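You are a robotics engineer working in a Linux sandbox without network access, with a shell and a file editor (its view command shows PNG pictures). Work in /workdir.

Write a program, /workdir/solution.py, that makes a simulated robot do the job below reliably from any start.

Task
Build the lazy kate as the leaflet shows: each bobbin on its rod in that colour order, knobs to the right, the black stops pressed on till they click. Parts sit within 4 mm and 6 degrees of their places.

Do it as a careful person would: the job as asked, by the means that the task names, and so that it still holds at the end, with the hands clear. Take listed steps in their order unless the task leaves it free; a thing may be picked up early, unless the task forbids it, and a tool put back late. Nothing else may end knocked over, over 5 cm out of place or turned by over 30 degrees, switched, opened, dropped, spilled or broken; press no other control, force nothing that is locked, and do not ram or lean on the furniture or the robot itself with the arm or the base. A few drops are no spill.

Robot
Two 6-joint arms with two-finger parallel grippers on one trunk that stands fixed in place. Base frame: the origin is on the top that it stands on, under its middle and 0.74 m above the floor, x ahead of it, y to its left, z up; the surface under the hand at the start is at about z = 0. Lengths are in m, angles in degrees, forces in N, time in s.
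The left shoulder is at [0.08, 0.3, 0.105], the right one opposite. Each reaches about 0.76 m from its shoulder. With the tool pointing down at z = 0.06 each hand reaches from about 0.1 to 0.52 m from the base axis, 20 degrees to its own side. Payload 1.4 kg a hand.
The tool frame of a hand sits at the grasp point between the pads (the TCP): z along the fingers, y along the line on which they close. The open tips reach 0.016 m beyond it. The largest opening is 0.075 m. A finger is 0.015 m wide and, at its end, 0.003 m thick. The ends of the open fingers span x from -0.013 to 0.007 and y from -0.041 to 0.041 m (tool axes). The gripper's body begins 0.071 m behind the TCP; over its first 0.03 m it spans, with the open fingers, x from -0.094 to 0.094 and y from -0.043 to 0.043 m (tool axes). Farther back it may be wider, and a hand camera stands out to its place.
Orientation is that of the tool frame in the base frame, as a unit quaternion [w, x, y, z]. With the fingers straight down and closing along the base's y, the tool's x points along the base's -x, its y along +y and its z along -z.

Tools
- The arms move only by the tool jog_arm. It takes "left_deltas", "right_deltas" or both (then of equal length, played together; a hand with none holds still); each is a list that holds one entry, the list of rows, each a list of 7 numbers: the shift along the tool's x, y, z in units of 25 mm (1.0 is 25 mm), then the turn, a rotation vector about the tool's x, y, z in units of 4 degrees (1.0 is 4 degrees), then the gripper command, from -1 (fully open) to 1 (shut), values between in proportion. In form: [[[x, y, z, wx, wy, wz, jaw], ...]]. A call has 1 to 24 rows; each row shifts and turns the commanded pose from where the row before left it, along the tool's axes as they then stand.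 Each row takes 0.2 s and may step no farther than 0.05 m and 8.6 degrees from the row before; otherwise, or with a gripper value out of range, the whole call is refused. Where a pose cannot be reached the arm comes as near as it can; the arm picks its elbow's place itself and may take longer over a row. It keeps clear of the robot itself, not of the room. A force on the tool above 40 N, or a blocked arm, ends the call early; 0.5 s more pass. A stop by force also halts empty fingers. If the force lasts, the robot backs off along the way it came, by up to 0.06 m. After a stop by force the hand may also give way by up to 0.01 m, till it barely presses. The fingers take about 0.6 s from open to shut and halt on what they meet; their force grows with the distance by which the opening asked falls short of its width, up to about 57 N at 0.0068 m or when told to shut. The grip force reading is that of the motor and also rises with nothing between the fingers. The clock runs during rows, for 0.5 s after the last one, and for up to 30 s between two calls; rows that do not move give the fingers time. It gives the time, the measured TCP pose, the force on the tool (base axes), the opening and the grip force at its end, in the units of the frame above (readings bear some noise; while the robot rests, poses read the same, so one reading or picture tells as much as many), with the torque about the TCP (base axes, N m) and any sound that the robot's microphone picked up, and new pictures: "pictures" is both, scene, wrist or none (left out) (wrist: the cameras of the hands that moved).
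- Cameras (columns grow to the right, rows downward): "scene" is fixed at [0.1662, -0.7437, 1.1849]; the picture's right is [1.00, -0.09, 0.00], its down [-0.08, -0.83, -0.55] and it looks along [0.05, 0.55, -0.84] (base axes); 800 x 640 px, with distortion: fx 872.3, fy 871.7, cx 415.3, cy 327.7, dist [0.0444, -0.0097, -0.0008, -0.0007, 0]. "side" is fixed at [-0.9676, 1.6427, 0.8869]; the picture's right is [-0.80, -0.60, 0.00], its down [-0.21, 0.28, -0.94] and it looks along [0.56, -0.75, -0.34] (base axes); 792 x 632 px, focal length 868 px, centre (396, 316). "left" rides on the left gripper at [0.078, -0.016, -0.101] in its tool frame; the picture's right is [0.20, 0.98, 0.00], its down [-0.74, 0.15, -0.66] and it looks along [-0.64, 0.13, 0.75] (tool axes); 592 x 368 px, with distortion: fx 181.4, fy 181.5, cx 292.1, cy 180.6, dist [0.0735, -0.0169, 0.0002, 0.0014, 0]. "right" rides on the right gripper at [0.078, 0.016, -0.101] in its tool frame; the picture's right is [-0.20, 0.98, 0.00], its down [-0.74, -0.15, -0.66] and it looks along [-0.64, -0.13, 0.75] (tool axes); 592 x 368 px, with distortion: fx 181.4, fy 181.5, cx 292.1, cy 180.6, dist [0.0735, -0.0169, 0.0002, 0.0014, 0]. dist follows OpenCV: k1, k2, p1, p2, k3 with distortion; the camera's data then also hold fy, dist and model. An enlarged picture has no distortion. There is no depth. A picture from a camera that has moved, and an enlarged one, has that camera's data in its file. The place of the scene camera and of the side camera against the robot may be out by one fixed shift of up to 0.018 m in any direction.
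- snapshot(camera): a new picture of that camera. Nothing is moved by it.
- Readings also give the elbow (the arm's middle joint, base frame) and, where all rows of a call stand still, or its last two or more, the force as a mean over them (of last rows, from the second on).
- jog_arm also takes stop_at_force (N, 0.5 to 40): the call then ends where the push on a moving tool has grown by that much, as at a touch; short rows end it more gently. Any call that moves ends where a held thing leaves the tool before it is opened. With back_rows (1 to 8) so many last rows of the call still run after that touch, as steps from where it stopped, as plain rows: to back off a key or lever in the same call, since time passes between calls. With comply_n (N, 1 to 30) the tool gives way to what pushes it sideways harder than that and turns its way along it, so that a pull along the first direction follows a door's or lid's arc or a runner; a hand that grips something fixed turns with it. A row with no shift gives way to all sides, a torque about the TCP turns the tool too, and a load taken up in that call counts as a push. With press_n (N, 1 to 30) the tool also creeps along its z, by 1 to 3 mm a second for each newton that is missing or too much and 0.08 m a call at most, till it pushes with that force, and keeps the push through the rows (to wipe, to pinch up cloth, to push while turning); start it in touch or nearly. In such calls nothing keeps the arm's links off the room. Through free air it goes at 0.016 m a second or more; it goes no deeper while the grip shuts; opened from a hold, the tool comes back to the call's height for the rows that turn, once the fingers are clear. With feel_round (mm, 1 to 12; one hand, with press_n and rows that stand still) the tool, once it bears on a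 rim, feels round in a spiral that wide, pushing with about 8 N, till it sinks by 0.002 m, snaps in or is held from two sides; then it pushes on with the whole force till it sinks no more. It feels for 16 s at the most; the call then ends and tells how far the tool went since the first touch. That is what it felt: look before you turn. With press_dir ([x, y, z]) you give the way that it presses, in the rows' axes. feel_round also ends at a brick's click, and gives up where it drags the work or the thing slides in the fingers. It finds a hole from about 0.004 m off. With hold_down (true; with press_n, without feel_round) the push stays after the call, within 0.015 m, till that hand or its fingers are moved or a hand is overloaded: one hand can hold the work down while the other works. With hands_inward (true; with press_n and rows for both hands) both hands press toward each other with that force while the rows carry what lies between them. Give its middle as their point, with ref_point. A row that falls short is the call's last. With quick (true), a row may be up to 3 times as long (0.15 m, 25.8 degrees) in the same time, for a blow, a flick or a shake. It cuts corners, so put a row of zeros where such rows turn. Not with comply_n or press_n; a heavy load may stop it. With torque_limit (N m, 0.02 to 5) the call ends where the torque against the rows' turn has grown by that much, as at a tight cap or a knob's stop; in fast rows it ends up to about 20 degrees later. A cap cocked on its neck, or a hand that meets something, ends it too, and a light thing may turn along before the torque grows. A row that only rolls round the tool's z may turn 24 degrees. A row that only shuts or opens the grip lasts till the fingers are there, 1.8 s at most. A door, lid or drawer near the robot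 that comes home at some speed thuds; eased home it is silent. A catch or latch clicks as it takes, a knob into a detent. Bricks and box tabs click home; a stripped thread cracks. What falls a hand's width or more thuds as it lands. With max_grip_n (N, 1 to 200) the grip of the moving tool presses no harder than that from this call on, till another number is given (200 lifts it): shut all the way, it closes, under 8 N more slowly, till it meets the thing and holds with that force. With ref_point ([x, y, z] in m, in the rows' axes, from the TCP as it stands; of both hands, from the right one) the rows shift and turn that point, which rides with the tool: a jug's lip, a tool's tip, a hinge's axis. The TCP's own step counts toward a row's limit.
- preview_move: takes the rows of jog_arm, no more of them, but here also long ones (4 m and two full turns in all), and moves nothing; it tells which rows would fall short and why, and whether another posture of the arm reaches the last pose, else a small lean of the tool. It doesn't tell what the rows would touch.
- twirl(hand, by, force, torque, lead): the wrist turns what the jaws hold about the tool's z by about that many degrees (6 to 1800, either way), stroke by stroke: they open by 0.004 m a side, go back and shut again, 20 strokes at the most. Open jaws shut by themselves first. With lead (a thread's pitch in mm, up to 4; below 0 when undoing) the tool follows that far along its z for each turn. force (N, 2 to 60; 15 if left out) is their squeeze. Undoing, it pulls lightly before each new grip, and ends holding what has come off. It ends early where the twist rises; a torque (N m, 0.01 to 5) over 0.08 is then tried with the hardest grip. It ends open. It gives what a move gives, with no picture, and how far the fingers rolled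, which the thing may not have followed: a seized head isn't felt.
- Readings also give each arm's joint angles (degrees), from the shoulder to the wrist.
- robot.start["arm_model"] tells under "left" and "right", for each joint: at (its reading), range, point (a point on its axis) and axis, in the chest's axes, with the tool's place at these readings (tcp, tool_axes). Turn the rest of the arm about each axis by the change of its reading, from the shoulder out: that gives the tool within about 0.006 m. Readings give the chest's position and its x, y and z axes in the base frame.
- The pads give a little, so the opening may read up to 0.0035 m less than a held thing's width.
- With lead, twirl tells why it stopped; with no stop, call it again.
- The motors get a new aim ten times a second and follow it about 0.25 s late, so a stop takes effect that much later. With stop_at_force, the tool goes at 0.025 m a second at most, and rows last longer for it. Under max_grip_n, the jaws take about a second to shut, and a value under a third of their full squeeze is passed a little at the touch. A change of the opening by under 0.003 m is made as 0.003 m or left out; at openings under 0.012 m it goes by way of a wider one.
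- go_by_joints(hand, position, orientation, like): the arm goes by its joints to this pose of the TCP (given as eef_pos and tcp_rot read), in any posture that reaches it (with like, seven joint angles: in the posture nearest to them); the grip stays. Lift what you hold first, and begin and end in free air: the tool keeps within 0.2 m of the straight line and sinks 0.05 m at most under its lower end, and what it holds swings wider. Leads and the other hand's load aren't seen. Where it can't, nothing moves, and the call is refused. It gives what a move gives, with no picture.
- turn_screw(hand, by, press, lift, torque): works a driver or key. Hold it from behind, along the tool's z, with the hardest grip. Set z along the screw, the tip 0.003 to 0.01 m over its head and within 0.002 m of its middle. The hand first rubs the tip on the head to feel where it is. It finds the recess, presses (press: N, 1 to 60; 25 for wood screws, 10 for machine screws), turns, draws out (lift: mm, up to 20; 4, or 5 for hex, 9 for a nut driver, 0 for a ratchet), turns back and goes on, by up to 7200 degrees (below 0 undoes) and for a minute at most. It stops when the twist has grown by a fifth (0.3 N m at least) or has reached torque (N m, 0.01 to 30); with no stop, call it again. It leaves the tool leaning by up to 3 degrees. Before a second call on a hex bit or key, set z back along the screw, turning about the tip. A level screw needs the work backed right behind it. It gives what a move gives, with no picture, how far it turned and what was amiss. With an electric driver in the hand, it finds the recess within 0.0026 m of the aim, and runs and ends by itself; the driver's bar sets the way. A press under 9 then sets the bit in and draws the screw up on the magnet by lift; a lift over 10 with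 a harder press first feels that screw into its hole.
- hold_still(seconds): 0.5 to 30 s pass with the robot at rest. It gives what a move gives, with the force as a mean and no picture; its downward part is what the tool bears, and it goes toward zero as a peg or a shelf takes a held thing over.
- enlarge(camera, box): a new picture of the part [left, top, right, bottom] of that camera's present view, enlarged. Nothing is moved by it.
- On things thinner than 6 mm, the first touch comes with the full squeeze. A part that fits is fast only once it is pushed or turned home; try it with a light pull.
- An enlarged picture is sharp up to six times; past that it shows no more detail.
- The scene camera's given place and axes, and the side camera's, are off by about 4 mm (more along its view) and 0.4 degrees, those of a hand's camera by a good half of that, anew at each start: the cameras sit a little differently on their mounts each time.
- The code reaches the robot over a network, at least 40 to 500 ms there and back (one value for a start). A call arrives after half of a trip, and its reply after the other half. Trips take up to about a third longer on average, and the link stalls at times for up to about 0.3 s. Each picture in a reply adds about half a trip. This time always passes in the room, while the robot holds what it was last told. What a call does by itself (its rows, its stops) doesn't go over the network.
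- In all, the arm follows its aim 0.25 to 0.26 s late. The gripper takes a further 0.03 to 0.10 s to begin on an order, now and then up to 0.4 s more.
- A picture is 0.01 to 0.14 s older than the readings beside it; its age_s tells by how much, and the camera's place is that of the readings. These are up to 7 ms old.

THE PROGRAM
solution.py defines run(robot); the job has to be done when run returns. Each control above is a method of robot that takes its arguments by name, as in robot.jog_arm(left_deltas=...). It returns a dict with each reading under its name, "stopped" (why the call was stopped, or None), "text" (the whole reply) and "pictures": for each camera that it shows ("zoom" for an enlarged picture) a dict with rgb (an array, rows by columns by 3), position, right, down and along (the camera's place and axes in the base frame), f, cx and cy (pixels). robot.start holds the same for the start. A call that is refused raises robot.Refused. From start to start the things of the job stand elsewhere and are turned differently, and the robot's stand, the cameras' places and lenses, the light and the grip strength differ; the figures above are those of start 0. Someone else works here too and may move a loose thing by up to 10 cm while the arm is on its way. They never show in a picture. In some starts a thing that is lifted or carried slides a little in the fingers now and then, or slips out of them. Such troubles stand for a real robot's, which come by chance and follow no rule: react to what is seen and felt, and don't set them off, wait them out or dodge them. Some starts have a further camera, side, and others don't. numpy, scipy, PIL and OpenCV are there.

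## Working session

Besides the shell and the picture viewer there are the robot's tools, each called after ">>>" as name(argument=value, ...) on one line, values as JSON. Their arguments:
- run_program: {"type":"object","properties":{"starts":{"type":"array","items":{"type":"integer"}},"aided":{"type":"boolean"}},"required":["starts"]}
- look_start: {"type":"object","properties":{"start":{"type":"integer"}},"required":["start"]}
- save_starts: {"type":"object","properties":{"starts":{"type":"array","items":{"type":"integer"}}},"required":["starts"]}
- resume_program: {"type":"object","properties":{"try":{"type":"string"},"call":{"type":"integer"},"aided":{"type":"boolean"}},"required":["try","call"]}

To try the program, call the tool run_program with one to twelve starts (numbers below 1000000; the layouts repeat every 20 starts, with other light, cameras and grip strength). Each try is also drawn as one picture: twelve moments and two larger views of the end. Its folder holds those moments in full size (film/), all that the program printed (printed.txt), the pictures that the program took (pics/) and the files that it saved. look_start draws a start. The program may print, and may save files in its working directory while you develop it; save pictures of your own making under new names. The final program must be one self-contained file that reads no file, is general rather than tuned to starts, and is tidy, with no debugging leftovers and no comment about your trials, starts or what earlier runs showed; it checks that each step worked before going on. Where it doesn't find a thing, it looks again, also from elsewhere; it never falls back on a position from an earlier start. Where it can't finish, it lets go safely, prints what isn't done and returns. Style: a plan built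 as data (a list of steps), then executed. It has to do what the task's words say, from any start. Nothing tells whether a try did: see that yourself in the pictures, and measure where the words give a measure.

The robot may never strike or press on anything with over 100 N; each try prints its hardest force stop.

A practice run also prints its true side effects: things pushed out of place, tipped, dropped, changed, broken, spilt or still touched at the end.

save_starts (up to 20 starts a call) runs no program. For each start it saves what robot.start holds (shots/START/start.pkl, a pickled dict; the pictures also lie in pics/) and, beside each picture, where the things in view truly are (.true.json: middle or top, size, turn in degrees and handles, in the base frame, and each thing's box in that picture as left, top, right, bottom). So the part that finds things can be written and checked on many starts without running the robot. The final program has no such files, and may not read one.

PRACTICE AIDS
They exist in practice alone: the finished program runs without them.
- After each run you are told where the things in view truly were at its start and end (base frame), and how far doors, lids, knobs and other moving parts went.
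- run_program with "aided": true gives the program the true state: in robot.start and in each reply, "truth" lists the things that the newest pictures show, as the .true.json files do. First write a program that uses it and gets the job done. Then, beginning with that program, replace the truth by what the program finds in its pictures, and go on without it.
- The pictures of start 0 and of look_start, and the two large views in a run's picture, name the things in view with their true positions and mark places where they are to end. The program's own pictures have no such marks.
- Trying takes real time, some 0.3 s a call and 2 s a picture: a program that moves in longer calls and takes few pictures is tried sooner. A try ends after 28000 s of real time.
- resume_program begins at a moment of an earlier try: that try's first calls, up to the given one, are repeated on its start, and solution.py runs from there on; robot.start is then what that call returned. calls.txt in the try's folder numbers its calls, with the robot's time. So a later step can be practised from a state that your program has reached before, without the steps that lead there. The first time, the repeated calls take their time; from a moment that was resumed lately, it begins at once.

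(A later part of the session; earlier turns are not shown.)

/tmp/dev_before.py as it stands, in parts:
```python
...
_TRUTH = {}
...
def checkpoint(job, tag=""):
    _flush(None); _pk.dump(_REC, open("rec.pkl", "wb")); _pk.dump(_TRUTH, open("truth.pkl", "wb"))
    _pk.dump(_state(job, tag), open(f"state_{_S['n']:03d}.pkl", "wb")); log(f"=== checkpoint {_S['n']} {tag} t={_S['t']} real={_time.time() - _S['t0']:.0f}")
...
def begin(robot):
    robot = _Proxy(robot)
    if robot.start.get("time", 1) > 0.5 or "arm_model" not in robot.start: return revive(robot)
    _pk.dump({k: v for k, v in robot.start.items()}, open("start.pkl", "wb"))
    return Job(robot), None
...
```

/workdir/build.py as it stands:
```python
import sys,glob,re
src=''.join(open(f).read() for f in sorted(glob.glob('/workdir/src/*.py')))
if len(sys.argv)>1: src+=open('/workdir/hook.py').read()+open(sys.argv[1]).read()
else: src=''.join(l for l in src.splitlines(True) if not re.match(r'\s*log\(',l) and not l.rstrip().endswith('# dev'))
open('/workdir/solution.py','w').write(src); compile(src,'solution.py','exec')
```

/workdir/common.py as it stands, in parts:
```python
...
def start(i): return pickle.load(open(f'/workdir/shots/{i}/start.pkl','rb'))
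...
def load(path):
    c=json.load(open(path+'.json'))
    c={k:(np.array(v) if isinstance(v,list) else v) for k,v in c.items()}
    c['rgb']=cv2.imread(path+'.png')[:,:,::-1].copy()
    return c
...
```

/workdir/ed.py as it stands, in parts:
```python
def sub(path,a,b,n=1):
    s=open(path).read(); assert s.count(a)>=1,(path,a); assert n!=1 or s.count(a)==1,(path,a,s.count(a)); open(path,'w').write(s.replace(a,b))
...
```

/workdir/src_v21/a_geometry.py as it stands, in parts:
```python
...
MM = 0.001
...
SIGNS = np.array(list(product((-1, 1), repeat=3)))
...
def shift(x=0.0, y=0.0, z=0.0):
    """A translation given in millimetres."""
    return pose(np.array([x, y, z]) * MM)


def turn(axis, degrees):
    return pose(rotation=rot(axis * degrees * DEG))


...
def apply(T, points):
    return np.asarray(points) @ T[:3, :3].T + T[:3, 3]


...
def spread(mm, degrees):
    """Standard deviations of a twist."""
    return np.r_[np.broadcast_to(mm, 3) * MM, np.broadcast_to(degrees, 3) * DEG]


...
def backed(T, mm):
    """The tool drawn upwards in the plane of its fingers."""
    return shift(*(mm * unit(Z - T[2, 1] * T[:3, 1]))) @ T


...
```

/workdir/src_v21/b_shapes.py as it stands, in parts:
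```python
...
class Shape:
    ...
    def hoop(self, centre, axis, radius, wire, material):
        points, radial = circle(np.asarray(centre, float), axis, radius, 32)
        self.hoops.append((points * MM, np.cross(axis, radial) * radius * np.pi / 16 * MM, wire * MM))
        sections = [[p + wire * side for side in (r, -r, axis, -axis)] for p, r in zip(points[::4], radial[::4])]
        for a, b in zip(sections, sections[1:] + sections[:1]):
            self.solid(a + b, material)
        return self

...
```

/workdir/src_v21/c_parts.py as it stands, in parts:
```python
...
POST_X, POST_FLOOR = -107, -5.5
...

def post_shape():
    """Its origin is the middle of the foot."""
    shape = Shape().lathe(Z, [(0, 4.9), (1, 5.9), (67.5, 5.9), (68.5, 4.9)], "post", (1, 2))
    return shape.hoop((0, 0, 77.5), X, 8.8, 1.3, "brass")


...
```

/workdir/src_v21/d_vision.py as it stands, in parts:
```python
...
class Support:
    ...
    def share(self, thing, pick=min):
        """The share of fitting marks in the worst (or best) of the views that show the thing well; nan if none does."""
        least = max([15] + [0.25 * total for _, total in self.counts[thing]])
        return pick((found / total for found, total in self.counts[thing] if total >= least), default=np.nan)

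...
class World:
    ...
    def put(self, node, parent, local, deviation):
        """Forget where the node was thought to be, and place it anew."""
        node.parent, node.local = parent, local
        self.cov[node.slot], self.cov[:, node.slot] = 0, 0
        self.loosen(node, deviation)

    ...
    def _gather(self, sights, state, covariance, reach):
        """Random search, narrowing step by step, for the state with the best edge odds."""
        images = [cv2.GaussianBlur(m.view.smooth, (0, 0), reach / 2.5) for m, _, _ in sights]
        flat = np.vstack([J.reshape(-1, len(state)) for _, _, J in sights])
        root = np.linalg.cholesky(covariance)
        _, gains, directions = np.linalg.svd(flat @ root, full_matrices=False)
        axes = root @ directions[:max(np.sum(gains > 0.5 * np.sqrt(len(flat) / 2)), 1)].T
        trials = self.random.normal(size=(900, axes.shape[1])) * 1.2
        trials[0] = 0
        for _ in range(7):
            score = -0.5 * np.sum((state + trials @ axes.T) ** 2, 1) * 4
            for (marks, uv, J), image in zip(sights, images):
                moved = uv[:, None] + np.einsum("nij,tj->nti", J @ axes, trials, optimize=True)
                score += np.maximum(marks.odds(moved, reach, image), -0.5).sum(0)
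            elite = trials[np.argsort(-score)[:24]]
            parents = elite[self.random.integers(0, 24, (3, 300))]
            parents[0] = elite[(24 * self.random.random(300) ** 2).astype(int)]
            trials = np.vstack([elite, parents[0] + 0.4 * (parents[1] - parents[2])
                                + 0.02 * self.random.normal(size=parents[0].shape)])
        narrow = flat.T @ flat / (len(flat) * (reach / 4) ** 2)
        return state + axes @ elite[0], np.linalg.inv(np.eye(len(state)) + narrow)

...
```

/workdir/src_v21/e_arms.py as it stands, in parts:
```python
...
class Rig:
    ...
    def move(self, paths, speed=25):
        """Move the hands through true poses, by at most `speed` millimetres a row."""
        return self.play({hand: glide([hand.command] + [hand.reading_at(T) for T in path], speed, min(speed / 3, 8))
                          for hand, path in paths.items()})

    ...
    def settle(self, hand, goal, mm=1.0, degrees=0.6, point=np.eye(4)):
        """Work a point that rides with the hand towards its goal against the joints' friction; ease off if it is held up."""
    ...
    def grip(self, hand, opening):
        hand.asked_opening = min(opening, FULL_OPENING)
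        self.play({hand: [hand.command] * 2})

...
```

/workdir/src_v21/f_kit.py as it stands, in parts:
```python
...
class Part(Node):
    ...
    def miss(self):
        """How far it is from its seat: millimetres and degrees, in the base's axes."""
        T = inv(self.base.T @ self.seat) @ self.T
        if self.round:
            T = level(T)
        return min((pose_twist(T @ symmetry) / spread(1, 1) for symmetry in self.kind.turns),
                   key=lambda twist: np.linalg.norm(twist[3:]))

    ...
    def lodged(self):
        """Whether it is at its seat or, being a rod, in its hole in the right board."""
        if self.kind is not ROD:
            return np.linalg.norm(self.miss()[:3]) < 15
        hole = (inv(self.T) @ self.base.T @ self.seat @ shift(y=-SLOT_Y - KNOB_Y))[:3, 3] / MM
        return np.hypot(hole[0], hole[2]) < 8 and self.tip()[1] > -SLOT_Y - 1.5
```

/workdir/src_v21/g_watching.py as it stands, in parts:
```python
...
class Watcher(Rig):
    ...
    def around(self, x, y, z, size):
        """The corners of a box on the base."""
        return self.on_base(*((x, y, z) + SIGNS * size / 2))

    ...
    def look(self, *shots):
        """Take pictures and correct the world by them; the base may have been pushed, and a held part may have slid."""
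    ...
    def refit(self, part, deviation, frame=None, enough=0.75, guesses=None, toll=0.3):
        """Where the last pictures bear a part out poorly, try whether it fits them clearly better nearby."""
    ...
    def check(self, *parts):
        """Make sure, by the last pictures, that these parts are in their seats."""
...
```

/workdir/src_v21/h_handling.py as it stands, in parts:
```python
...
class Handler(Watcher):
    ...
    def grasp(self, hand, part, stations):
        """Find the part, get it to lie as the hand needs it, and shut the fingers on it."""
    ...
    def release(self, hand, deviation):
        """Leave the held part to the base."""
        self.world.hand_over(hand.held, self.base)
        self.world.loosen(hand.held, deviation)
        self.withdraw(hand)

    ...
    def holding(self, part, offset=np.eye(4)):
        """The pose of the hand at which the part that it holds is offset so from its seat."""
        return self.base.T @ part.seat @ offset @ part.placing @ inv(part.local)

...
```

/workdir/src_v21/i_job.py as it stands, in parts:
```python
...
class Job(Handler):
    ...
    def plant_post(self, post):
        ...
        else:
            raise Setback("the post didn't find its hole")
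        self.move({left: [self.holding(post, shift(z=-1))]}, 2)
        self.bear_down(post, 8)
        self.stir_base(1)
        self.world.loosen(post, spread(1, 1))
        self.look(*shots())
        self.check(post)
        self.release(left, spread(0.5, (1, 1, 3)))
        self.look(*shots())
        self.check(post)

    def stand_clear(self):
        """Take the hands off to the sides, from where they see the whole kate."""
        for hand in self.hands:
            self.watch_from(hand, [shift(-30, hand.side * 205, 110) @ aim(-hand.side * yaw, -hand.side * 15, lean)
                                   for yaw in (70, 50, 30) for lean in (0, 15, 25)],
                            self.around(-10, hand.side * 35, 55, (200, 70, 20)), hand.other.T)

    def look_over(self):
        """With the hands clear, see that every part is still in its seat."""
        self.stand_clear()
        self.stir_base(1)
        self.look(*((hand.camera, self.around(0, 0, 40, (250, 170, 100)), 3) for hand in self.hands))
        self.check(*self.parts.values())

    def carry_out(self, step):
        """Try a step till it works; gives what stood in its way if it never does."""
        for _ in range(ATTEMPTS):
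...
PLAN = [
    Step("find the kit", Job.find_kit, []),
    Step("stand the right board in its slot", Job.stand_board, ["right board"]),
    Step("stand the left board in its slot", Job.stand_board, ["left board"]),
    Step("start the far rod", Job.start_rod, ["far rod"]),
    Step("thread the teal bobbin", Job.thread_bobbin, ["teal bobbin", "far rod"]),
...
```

```bash
cd /workdir; sed -n 95,328p src/e_arms.py; grep -n "def aim" -A8 src/a_geometry.py; grep -n "def backed" -A4 src/*.py; grep -n "def gripper_shape" -B2 -A22 src/c_parts.py; grep -n "def hoop" -A14 src/b_shapes.py; cat off.py harness.py; cat ed.py
```

```text
        return T @ inv(self.error(self.joints if joints is None else joints))

    def presumed_command(self):
        """What the joints are aiming at after a call that fell short, as the force tells."""
        if np.linalg.norm(self.force) < 10:
            return self.reading
        return self.reading_at(self.pushing(self.T, -self.force, self.T[:3, 3]))

    def bend(self, joints):
        places = self.chain(joints)[2]
        self.links.shape, self.wrist = link_shape(places), places[3:]

    @contextmanager
    def supposed_at(self, T):
        """Within this block the world has the arm at another pose."""
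        kept = self.local, self.shape, self.links.shape, self.wrist
        self.local, self.shape = T, self.shape if self.held else gripper_shape(self.asked_opening)
        self.bend(self.nearest(T, 0))
        yield
        self.local, self.shape, self.links.shape, self.wrist = kept

    def grips(self):
        return -5 < self.opening - self.width < 2

    def read(self, reply):
        w, *xyz = reply[self.name + "_tcp_rot"]
        self.reading = pose(reply[self.name + "_eef_pos"], Rotation.from_quat([*xyz, w]).as_matrix())
        self.joints = np.radians(reply[self.name + "_joint angles"])[JOINTS]
        self.force = np.array(reply[self.name + "_force"])
        self.opening = reply[self.name + "_grip_width"] / MM
        self.shape = gripper_shape(round(self.opening, 1))
        self.twists = np.c_[self.chain(self.joints + self.errors[:6])[1], np.eye(6)]
        self.restore(self.errors)
        self.bend(self.joints)

    def basis(self):
        return self.twists

    def nudge(self, step):
        self.restore(self.errors + step)

    def memento(self):
        return self.errors

    def restore(self, memento):
        self.errors = memento
        self.local = self.reading @ self.error(self.joints)


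class Setback(Exception):
    """Something didn't go as planned; the step is to be tried again."""


class Unreachable(Setback):
    """A hand can't get to where it is wanted."""


class Rig:
    """The robot's motions and cameras, which keep the world model up to date."""

    def __init__(self, robot):
        self.robot, self.world = robot, World()
        self.troubles = Setback, robot.Refused, np.linalg.LinAlgError
        self.left, self.right = self.hands = [Hand(side, robot.start) for side in ("left", "right")]
        self.left.other, self.right.other = self.right, self.left
        for hand in self.hands:
            self.world.add(hand, np.r_[JOINT_DOUBT, PLAY])
            hand.camera = self.world.add(Node(hand.name, hand.mount, parent=hand), spread(2, 0.25))
            self.world.add(hand.links)
        self.world.add(Scenery("mast", np.eye(4), mast_shape()))
        self.arms = [*self.hands, self.left.links, self.right.links]
        self.scene = self.world.add(Node("scene", camera_pose(robot.start["pictures"]["scene"])), spread(7, 0.4))
        self.lenses = {camera: View(robot.start["pictures"][camera.name], camera)
                       for camera in (self.scene, self.left.camera, self.right.camera)}

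    def call(self, tool, **arguments):
        reply = getattr(self.robot, tool)(**arguments)
        for hand in self.hands:
            if hand.held and re.search("heard:.*(snap|click)", reply["text"]):
                hand.held.clicked = True
            joints = hand.joints
            hand.read(reply)
            keep = np.r_[np.ones(6), np.full(6, np.exp(-np.linalg.norm(hand.joints - joints) / (50 * DEG)))]
            hand.restore(hand.errors * keep)
            self.world.cov[hand.slot] *= keep[:, None]
            self.world.cov[:, hand.slot] *= keep
            self.world.loosen(hand, np.r_[np.zeros(6), PLAY * np.sqrt(1.01 - keep[-1] ** 2)])
        return reply

    def play(self, tracks):
        """Send each hand along its list of commanded poses; tells whether all of them were within reach."""
        count = max(map(len, tracks.values()))
        for first in range(0, count, 24):
            pieces = {hand: [hand.command] + [track[min(k, len(track) - 1)] for k in range(first, min(first + 24, count))]
                      for hand, track in tracks.items()}
            rows = {hand.name + "_deltas": [[[*(pose_twist(inv(A) @ B) / spread(25, 4)).tolist(),
                                              1 - 2 * hand.asked_opening / FULL_OPENING]
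                                             for A, B in zip(piece, piece[1:])]] for hand, piece in pieces.items()}
            reply = self.call("jog_arm", **rows)
            short = [hand for hand in pieces if reply["stopped"] or f"{hand.name} hand out of reach" in reply["text"]]
            for hand, piece in pieces.items():
                hand.command = hand.presumed_command() if hand in short else piece[-1]
            if reply["stopped"]:
                raise Setback(reply["stopped"])
            for hand in self.hands:
                if hand.held and not hand.grips():
                    raise Setback(f"the {hand.held.name} slipped from the fingers")
            if short:
                return False
        return True

    def move(self, paths, speed=25):
        """Move the hands through true poses, by at most `speed` millimetres a row."""
        return self.play({hand: glide([hand.command] + [hand.reading_at(T) for T in path], speed, min(speed / 3, 8))
                          for hand, path in paths.items()})

    def nudge(self, hand, goals, speed):
        """As `move`, but reckoned from where the hand has come to rest, so that its lag is kept out."""
        lag = hand.command @ inv(hand.reading)
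        self.play({hand: glide([hand.command] + [lag @ hand.reading_at(T) for T in goals], speed, speed / 2)})

    def settle(self, hand, goal, mm=1.0, degrees=0.6, point=np.eye(4)):
        """Work a point that rides with the hand towards its goal against the joints' friction; ease off if it is held up."""
        command, force, first = hand.command, hand.force, gap(hand.T @ point, goal @ point)[0]
        for _ in range(4):
            miss = gap(hand.T @ point, goal @ point)
            if miss[0] < mm and miss[1] < degrees:
                return
            if np.linalg.norm(hand.force) > np.linalg.norm(force) + 12:
                break
            share = np.clip(1 - 1 / max(miss[0], 1), 0.55, 1)
            self.play({hand: glide([hand.command, hand.command @ inv(hand.T) @ blend(hand.T, goal, share)], 4, 2)})
        if gap(hand.T @ point, goal @ point)[0] > max(2 * mm, 0.7 * first):
            self.play({hand: glide([hand.command, command], 4, 2)})

    def lower(self, hand, mm):
        """Go straight down, step by step, till the hand bears on something or has gone so far; then ease off."""
        forces = []
        while len(forces) < mm / 3 and max(forces, default=0) < min(forces + [3]) + 6:
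            self.play({hand: [shift(z=-3) @ hand.command]})
            forces.append(hand.force[2])
        self.move({hand: [hand.T]})

    def grip(self, hand, opening):
        hand.asked_opening = min(opening, FULL_OPENING)
        self.play({hand: [hand.command] * 2})

    def clearance(self, hand, T, ignore=(), opening=None, limit=14):
        """Millimetres between the hand at this pose, with what it holds, and all else."""
        points = apply(T, gripper_shape(round(hand.opening if opening is None else opening)).skin)
        if hand.held:
            points = np.vstack([points, apply(T @ hand.held.local, hand.held.shape.skin)])
        return self.room(points, (hand, hand.links, hand.held, *ignore), limit)

    def room(self, points, ignore, limit):
        room = min(limit * MM, points[:, 2].min())
        for node in self.world.nodes:
            if node.shape is not None and node not in ignore:
                room = node.shape.distance(points, node.T, room)
        return room / MM

    def elbow_room(self):
        """Millimetres between the wrists, and between either gripper and the other arm, up to what the robot wants."""
        room = min(np.linalg.norm(self.left.wrist[:, None] - self.right.wrist, axis=2).min() - WRIST_WIDTH * MM, 35 * MM)
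        return min(hand.other.links.shape.distance(apply(hand.T, hand.shape.skin), np.eye(4), room) for hand in self.hands) / MM

    def rating(self, hand, poses, ignore=(), opening=None, room=4):
        """How far inside the joints' ranges and how free of other things the hand is at these poses."""
        slack = min(hand.slack(T) for T in poses)
        if slack < 2:
            return slack - 100
        free = min(self.clearance(hand, T, ignore, opening, room) for T in poses)
        return min(slack, 12) + 6 * (free - room)

    def choose(self, hand, poses):
        """The first of these poses that suits the hand, or else the least bad."""
        return max(enumerate(poses), key=lambda pair: self.rating(hand, [pair[1]], room=14) - 0.3 * pair[0])[1]

    def in_sight(self, camera, points):
        """The share of these points that a camera sees."""
        lens, eye, local = self.lenses[camera], camera.T[:3, 3], apply(inv(camera.T), points)
        core, _, _, screened = self.world.cast(eye, unit(points - eye))
        free = np.minimum(core, screened) > np.linalg.norm(local, axis=1) - MM
        return np.mean(free & (local[:, 2] > 0) & lens.inside(lens.pixels(local), 25))

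    def route(self, hand, goal):
        """Poses that take the hand up, across by its joints and down to the goal, clear of all that is in the way."""
        opening = hand.opening if hand.held else max(hand.opening, hand.asked_opening)
        with hand.supposed_at(goal):
            crowded = self.elbow_room() < 10
        if crowded or hand.slack(goal) < 0:
            raise Unreachable(f"the {hand.name} hand can't reach its goal")
        rooms = [self.clearance(hand, T, opening=opening) - 3 for T in (hand.T, goal)]
        for margin in (10, 4, -5):
            for height in np.arange(max(hand.T[2, 3], goal[2, 3]), 0.26, 0.012):
                first, last = (hand.nearest(pose((*T[:2, 3], height), T[:3, :3])) for T in (hand.T, goal))
                count = int(max(np.abs(last - first).max() / (6 * DEG), gap(hand.tool(first), hand.tool(last))[0] / 22)) + 1
                across = [hand.tool(joints) for joints in np.linspace(first, last, count + 1)]
                up, down = glide([hand.T, across[0]], 22, 6)[:-1], glide([across[-1], goal], 22, 6)
                legs = (across, margin), (up, min(margin, rooms[0])), (down, min(margin, rooms[1]))
                if all(self.clearance(hand, T, opening=opening) >= room for leg, room in legs for T in leg):
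                    return [hand.feasible(T, 1) for T in up] + across + [hand.feasible(T, 1) for T in down[:-1]] + [goal]
        raise Unreachable(f"the {hand.name} hand has no free way")

    def travel(self, hand, goal):
        """Go to a goal by a free way; back off along it if the arm is held up."""
        way = [hand.T]
        for _ in range(2):
            path = self.route(hand, goal)
            self.move({hand: path}, 28)
            if np.any(np.greater(gap(hand.reading, hand.command), (6, 2.5))):
                hand.command = hand.reading
            if np.all(np.less(gap(hand.T, goal), (7, 3))):
                return
            way += path[:np.argmin([sum(gap(hand.T, T)) for T in path])]
        self.move({hand: way[:-4:-1]}, 10)
        raise Unreachable(f"the {hand.name} hand didn't get to its goal")

    def picture(self, camera, points=None, zoom=1.0):
        """A view from a camera, enlarged round these points by `zoom` at the most."""
        lens = self.lenses[camera]
        if points is None:
            picture = self.robot.snapshot(camera=camera.name)["pictures"][camera.name]
        else:
            uv = np.clip(lens.pixels(apply(inv(camera.T), np.atleast_2d(points))), 0, lens.extent)
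            half = lens.extent / 2 * np.clip(np.max(1.1 * np.ptp(uv, axis=0) / lens.extent), 1 / zoom, 1)
            middle = np.clip((uv.min(0) + uv.max(0)) / 2, half, lens.extent - half)
            box = np.r_[middle - half, middle + half].tolist()
            picture = self.robot.enlarge(camera=camera.name, box=box)["pictures"]["zoom"]
        if camera.parent is not None:
            hand = camera.parent
            hand.reading = camera_pose(picture) @ inv(hand.mount)
            hand.restore(hand.errors)
        return View(picture, camera)
111:def aim(yaw=0.0, lean_y=0.0, lean_x=0.0):
112-    """The tool pointing down, turned about the vertical, then with its fingers leaning towards +y and +x."""
113-    return turn(Y, -lean_x) @ turn(X, lean_y) @ turn(Z, yaw) @ turn(Y, 180)
114-
115-
116-def backed(T, mm):
117-    """The tool drawn upwards in the plane of its fingers."""
118-    return shift(*(mm * unit(Z - T[2, 1] * T[:3, 1]))) @ T
119-
src/a_geometry.py:116:def backed(T, mm):
src/a_geometry.py-117-    """The tool drawn upwards in the plane of its fingers."""
src/a_geometry.py-118-    return shift(*(mm * unit(Z - T[2, 1] * T[:3, 1]))) @ T
src/a_geometry.py-119-
src/a_geometry.py-120-
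79-
80-@lru_cache(maxsize=64)
81:def gripper_shape(opening):
82-    shape = Shape()
83-    for s in (-1, 1):
84-        sections = [[(x, s * (opening / 2 + y), z) for x in (front, back) for y in (inner, outer)]
85-                    for z, front, back, inner, outer in FINGER]
86-        for lower, upper in zip(sections, sections[1:]):
87-            shape.solid(lower + upper, "finger")
88-        tip, bend, root = sections[:3]
89-        for a, b in ((tip[1], bend[1]), (bend[1], root[1]), (tip[0], tip[1]), (tip[0], tip[2]), (tip[2], bend[2])):
90-            shape.line(a, b)
91-    shape.box((-43, 0, -72), (110, max(92, opening + 46), 28), SCREEN, False)
92-    shape.box((-44, 0, -140), (62, 62, 110), SCREEN, False)
93-    return shape.box((30, 0, -122), (90, 46, 16), SCREEN, False).box((86, 0, -110), (30, 64, 30), SCREEN, False)
94-
95-
96-def link_shape(joints):
97-    """The upper arm, the forearm and the wrist: the room to leave them, and the core that hides things."""
98-    shape, ball = Shape(), np.vstack([np.eye(3), -np.eye(3), SIGNS / np.sqrt(3)])
99-    for radii, material in (((55, 100, 60, 50, 35), AIR), ((45, 55, 35, 30, 30), SCREEN)):
100-        balls = [joint / MM + radius * ball for joint, radius in zip(joints[1:], radii)]
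101-        for a, b in zip(balls, balls[1:]):
102-            shape.solid(np.vstack([a, b]), material)
103-    return shape
74:    def hoop(self, centre, axis, radius, wire, material):
75-        points, radial = circle(np.asarray(centre, float), axis, radius, 32)
76-        self.hoops.append((points * MM, np.cross(axis, radial) * radius * np.pi / 16 * MM, wire * MM))
77-        sections = [[p + wire * side for side in (r, -r, axis, -axis)] for p, r in zip(points[::4], radial[::4])]
78-        for a, b in zip(sections, sections[1:] + sections[:1]):
79-            self.solid(a + b, material)
80-        return self
81-
82-    @cached_property
83-    def skin(self):
84-        """Points all over the surface, a few millimetres apart."""
85-        points = []
86-        for a, b, c in np.vstack([hull.points[hull.simplices] for hull in self.hulls]):
87-            count = int(max(np.linalg.norm([a - b, b - c, c - a], axis=1)) / (4 * MM)) + 1
88-            u, v = (w[..., None] / count for w in np.triu_indices(count + 1))
"""offline: a Job at a checkpoint, with the pictures of given calls"""
import sys,pickle,json,glob,os,types,numpy as np,cv2,time
exec(''.join(open(f).read() for f in sorted(glob.glob('/workdir/src/*.py'))))
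np.set_printoptions(precision=1,suppress=True,linewidth=200)
log=print
def tw(T): return pose_twist(T)/spread(1,1)
def load_picture(path):
    p=json.load(open(path[:-4]+'.json')); p['rgb']=cv2.imread(path)[:,:,::-1].copy(); return p
def pic_of(run,call):
    calls=[l.split() for l in open(f'runs/{run}/calls.txt')]
    k=[int(c[0]) for c in calls if c[3] in('snapshot','enlarge')].index(call)
    return load_picture([f for f in sorted(glob.glob(f'runs/{run}/pics/*.png')) if '/000_' not in f][k])
def job_at(run,n,call=None,file='state'):
    R=types.SimpleNamespace(start=pickle.load(open(f'runs/{run}/start.pkl','rb')),Refused=KeyError); j=Job(R); N=j.world.nodes; ALL=N
    st=pickle.load(open(f'runs/{run}/{file}_{n:03d}.pkl','rb')); rec=pickle.load(open(f'runs/{run}/rec.pkl','rb'))
    if not any(x[0]=='mast' for x in st['nodes']): N=[x for x in N if x.name!='mast']
    for node,(name,m,p) in zip(N,st['nodes']): node.parent=None if p is None else N[p]; node.restore(m)
    for h,(c,o,held,mount) in zip(j.hands,st['hands']):
        h.command,h.asked_opening,h.held,h.mount=c,o,None if held is None else N[held],mount
        r=[r for r in rec if r['side']==h.name and r['n']<=(call or n)][-1]
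        h.reading,h.joints=r['reading'],r['joints']; h.width=(st.get("widths") or [h.held.kind.holds[0].width if h.held else 0]*2)[j.hands.index(h)]; h.opening=h.width-2 if h.held else o; h.shape=gripper_shape(h.opening)
        h.twists=np.c_[h.chain(h.joints+h.errors[:6])[1],np.eye(6)]; h.restore(h.errors); h.bend(h.joints)
    for k,p in st['placing'].items(): j.parts[k].placing,j.parts[k].grasp,j.parts[k].lay=p
    j.world.cov=st['cov']; return j
def feed(j,run,calls):
    it=iter(calls)
    def f(camera,**kw):
        p=pic_of(run,next(it)); return dict(pictures={camera:p,'zoom':p})
    j.robot.snapshot=j.robot.enlarge=f
def overlay(j,path):
    ims=[]
    for v in j.views:
        m=Marks(j.world,v,j.things,4,2); im=v.rgb.copy()
        uv,_=m.linearise(j.world); off,odds=m.candidates(uv,3); ok=((np.abs(off)<1)&(odds>0)).any(1)
        for p,o in zip(np.round(uv).astype(int),ok):
            if 0<=p[0]<im.shape[1] and 0<=p[1]<im.shape[0]: im[p[1],p[0]]=(0,255,0) if o else (255,0,255)
        ims.append(im[:368,:592])
    return np.hstack(ims)
def drop_in_travel(j, name, share):
    """The fingers open for a moment part way along the next carry of this part."""
    route = j.route
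    def once(hand, goal):
        path = route(hand, goal)
        if hand.held and hand.held.name == name:
            del j.route
            k = max(int(len(path) * share), 1)
            track = glide([hand.command] + [hand.reading_at(T) for T in path[:k + 2]], 28, 8)
            if len(track) > 20: j.play({hand: track[:-8]}); track = track[-8:]
            rows = [[*(pose_twist(inv(A) @ B) / spread(25, 4)).tolist(), 1 if i < len(track) - 3 else 1 - 2 * (hand.width + 16) / 75] for i, (A, B) in enumerate(zip([hand.command] + track, track))]
            j.call("jog_arm", **{hand.name + "_deltas": [rows]}); hand.command = track[-1]
            log("MISCHIEF drop", name, _S["n"], hand.held.T[:3, 3] / MM, round(share, 2))
            j.call("jog_arm", **{hand.name + "_deltas": [[[0, 0, 0, 0, 0, 0, 1]] * 4]})
            raise Setback("dropped")
        return path
    j.route = once
def rng():
    return np.random.default_rng(int(abs(float(_pk.load(open("start.pkl", "rb"))["pictures"]["scene"]["position"][0])) * 1e4))
def drive(robot, steps, mischief):
    import traceback
    j, tag = begin(robot)
    first = 0 if tag is None else int(tag.split()[0]) + 1
    plan = mischief(j, rng())
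    for k in steps:
        if k < first: continue
        try:
            if k in plan: drop_in_travel(j, *plan[k])
            if j.carry_out(PLAN[k]):
                checkpoint(j, f"{k - 1} failed"); j.give_up(); print("NOT DONE from", PLAN[k].label); _flush(None); return
        except Exception as e:
            log("FAILED", k, traceback.format_exc()); print("failed", k, e); checkpoint(j, f"{k - 1} crashed"); return
        checkpoint(j, f"{k} {PLAN[k].label}")
    print("built")
def sub(path,a,b,n=1):
    s=open(path).read(); assert s.count(a)>=1,(path,a); assert n!=1 or s.count(a)==1,(path,a,s.count(a)); open(path,'w').write(s.replace(a,b))
A,B,C,D,E,F,G,H,I=['/workdir/src/'+x+'.py' for x in 'a_geometry b_shapes c_parts d_vision e_arms f_kit g_watching h_handling i_job'.split()]
```

```bash
cd /workdir && ls runs/032_start174/fit | tail -8; python3 -c "
import cv2,glob,numpy as np
fs=[f for f in sorted(glob.glob('runs/032_start174/fit/519_*.png')) if '_r.' not in f]
ims=[cv2.imread(f) for f in fs]; print([i.shape for i in ims])
h=max(i.shape[0] for i in ims)
cv2.imwrite('view/p.png',np.hstack([np.pad(i,((0,h-i.shape[0]),(0,0),(0,0))) for i in ims]))"
```

```text
519_0left.png
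519_0left_r.png
519_1right.png
519_1right_r.png
523_0left.png
523_0left_r.png
523_1right.png
523_1right_r.png
[(373, 592, 3), (373, 592, 3)]
```

View /workdir/view/p.png

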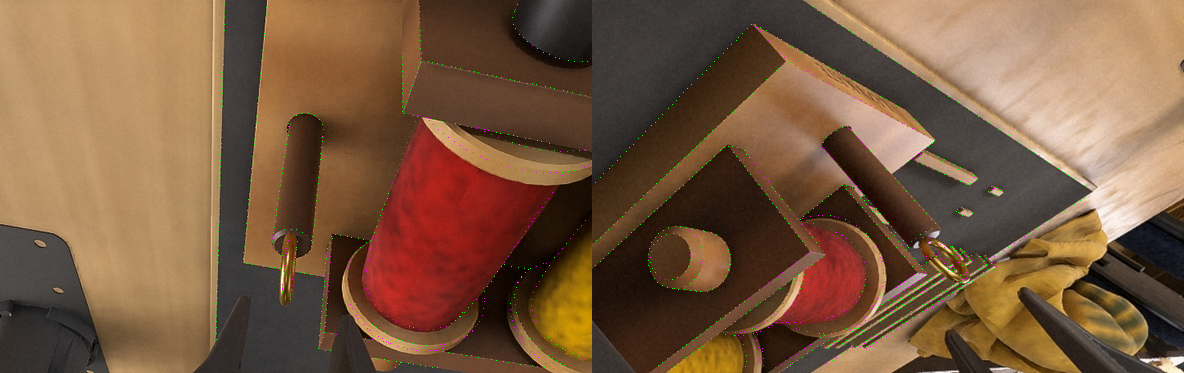

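```bash
cd /workdir && export OMP_NUM_THREADS=1 OPENBLAS_NUM_THREADS=1; grep -n "POST_FLOOR *=\|POST_X.*=\|^BASE_TOP\|^FINGER" -A1 src/c_parts.py | head; cat > e8.py <<'EOF'
from ed import *
sub(D, '''        _, gains, directions = np.linalg.svd(flat @ root, full_matrices=False)
        axes = root @ directions[:max(np.sum(gains > 0.5 * np.sqrt(len(flat) / 2)), 1)].T
''', '''        gains, directions = np.linalg.eigh(root.T @ (flat.T @ flat) @ root)
        axes = root @ directions[:, -max(np.sum(gains > len(flat) / 8), 1):]
''')
sub(C, "shape.hoop((0, 0, 77.5), X", "shape.hoop((0, 0, RING_Z), X")
sub(C, 'def post_shape():', 'RING_Z = 77.5\n\n\ndef post_shape():')
sub(I, '''        self.release(left, spread(0.5, (1, 1, 3)))
        self.look(*shots())
        self.check(post)
''', '''        self.release(left, spread(0.5, (1, 1, 3)))
        self.look(*shots())
        if post.lodged() and self.support.share(post, max) > 0.4:
            self.square_ring(post)
            ring = apply(post.T, (RING_Z * Z + 15 * SIGNS) * MM)
            self.look(*shots(), *((hand.camera, ring, 6) for hand in self.hands))
        self.check(post)

    def square_ring(self, post):
        """The round post can roll between the fingers: pinch its ring by the faces, which turns it square with them."""
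        left = self.left
        pinch = self.base.T @ post.seat @ shift(z=39) @ post.placing @ post.grasp
        left.asked_opening = 20
        self.move({left: [backed(pinch, 20), pinch]}, 5)
        self.settle(left, pinch, 1, 0.7)
        self.grip(left, 0)
        self.grip(left, 20)
        self.move({left: [backed(pinch, 28)]}, 6)
        self.world.put(post, self.base, post.seat, spread(0.5, (1, 1, 5)))
''')
EOF
python3 e8.py; cat > x10.py <<'EOF'
def true_yaw():
    for n in sorted(_TRUTH, reverse=True):
        for t in _TRUTH[n]:
            if "post" in t["name"]: return n, round(float(t["turn"]) + 90, 1), np.round(np.array(t["centre"]) * 1000, 1).tolist()
def run(robot):
    import traceback
    j, tag = begin(robot)
    random = np.random.default_rng(int(abs(float(robot.start["pictures"]["scene"]["position"][0])) * 1e4))
    post, left = j.parts["post"], j.left
    def shots(): return [(hand.camera, j.around(POST_X, 0, 40, (50, 50, 80)), 4) for hand in j.hands]
    def close():
        ring = apply(post.T, (RING_Z * Z + 15 * SIGNS) * MM)
        j.look(*shots(), *((hand.camera, ring, 6) for hand in j.hands))
    try:
        j.carry_out(PLAN[0]); r = j.carry_out(PLAN[15]); print("planted", r, "seen", post.miss()[5].round(1), "true", true_yaw())
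        for k in range(2):
            twist = random.choice((-1, 1)) * random.uniform(4, 9 + 8 * k)
            j.grasp(left, post, [np.eye(4)])
            j.move({left: [j.holding(post, turn(Z, twist))]}, 6)
            j.release(left, spread(0.5, 1)); j.world.put(post, j.base, post.seat, spread(0.5, (1, 1, 5)))
            close(); a = post.miss()[5].round(1); j.refit(post, spread(4, 3)); print("twisted", round(twist, 1), "seen", a, post.miss()[5].round(1), "true", true_yaw(), j.support.counts[post])
            j.square_ring(post)
            close(); a = post.miss()[5].round(1); j.refit(post, spread(4, 3)); print("  squared: seen", a, post.miss()[5].round(1), "true", true_yaw(), j.support.counts[post])
    except Exception: print(traceback.format_exc())
    checkpoint(j, "end")
EOF
python3 build.py x10.py && python3 -c "
import json,glob
t=json.load(open(glob.glob('shots/0/pics/*scene.true.json')[0])); t=t if isinstance(t,list) else t.get('things',t); print([x for x in t if 'post' in x['name']])"
```

```text
7:POST_X, POST_FLOOR = -107, -5.5
8-HOLE_PITCH, HOLE_Z = 68, 12
--
76:FINGER = [(16, 7, -5.2, 0, 3), (-10.5, 7.35, -29, 1, 7.5), (-40, 7.75, -55, 2, 19.2),
77-          (-48, 8, -72, 2.3, 23), (-55, 8, -96, 2.5, 23), (-65, 8, -96, 3, 23)]
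[{'name': 'yarn guide post', 'centre': [0.407, 0.27, 0.054], 'size': [0.019, 0.012, 0.088], 'yaw': -90.0, 'tilt': 0, 'foot_top_z': [0.01, 0.098], 'box': [493, 166, 502, 200]}]
```

```bash
cd /workdir && sed -i 's/t\["turn"\]/t["yaw"]/' x10.py && python3 build.py x10.py
```

```text
(no output)
```

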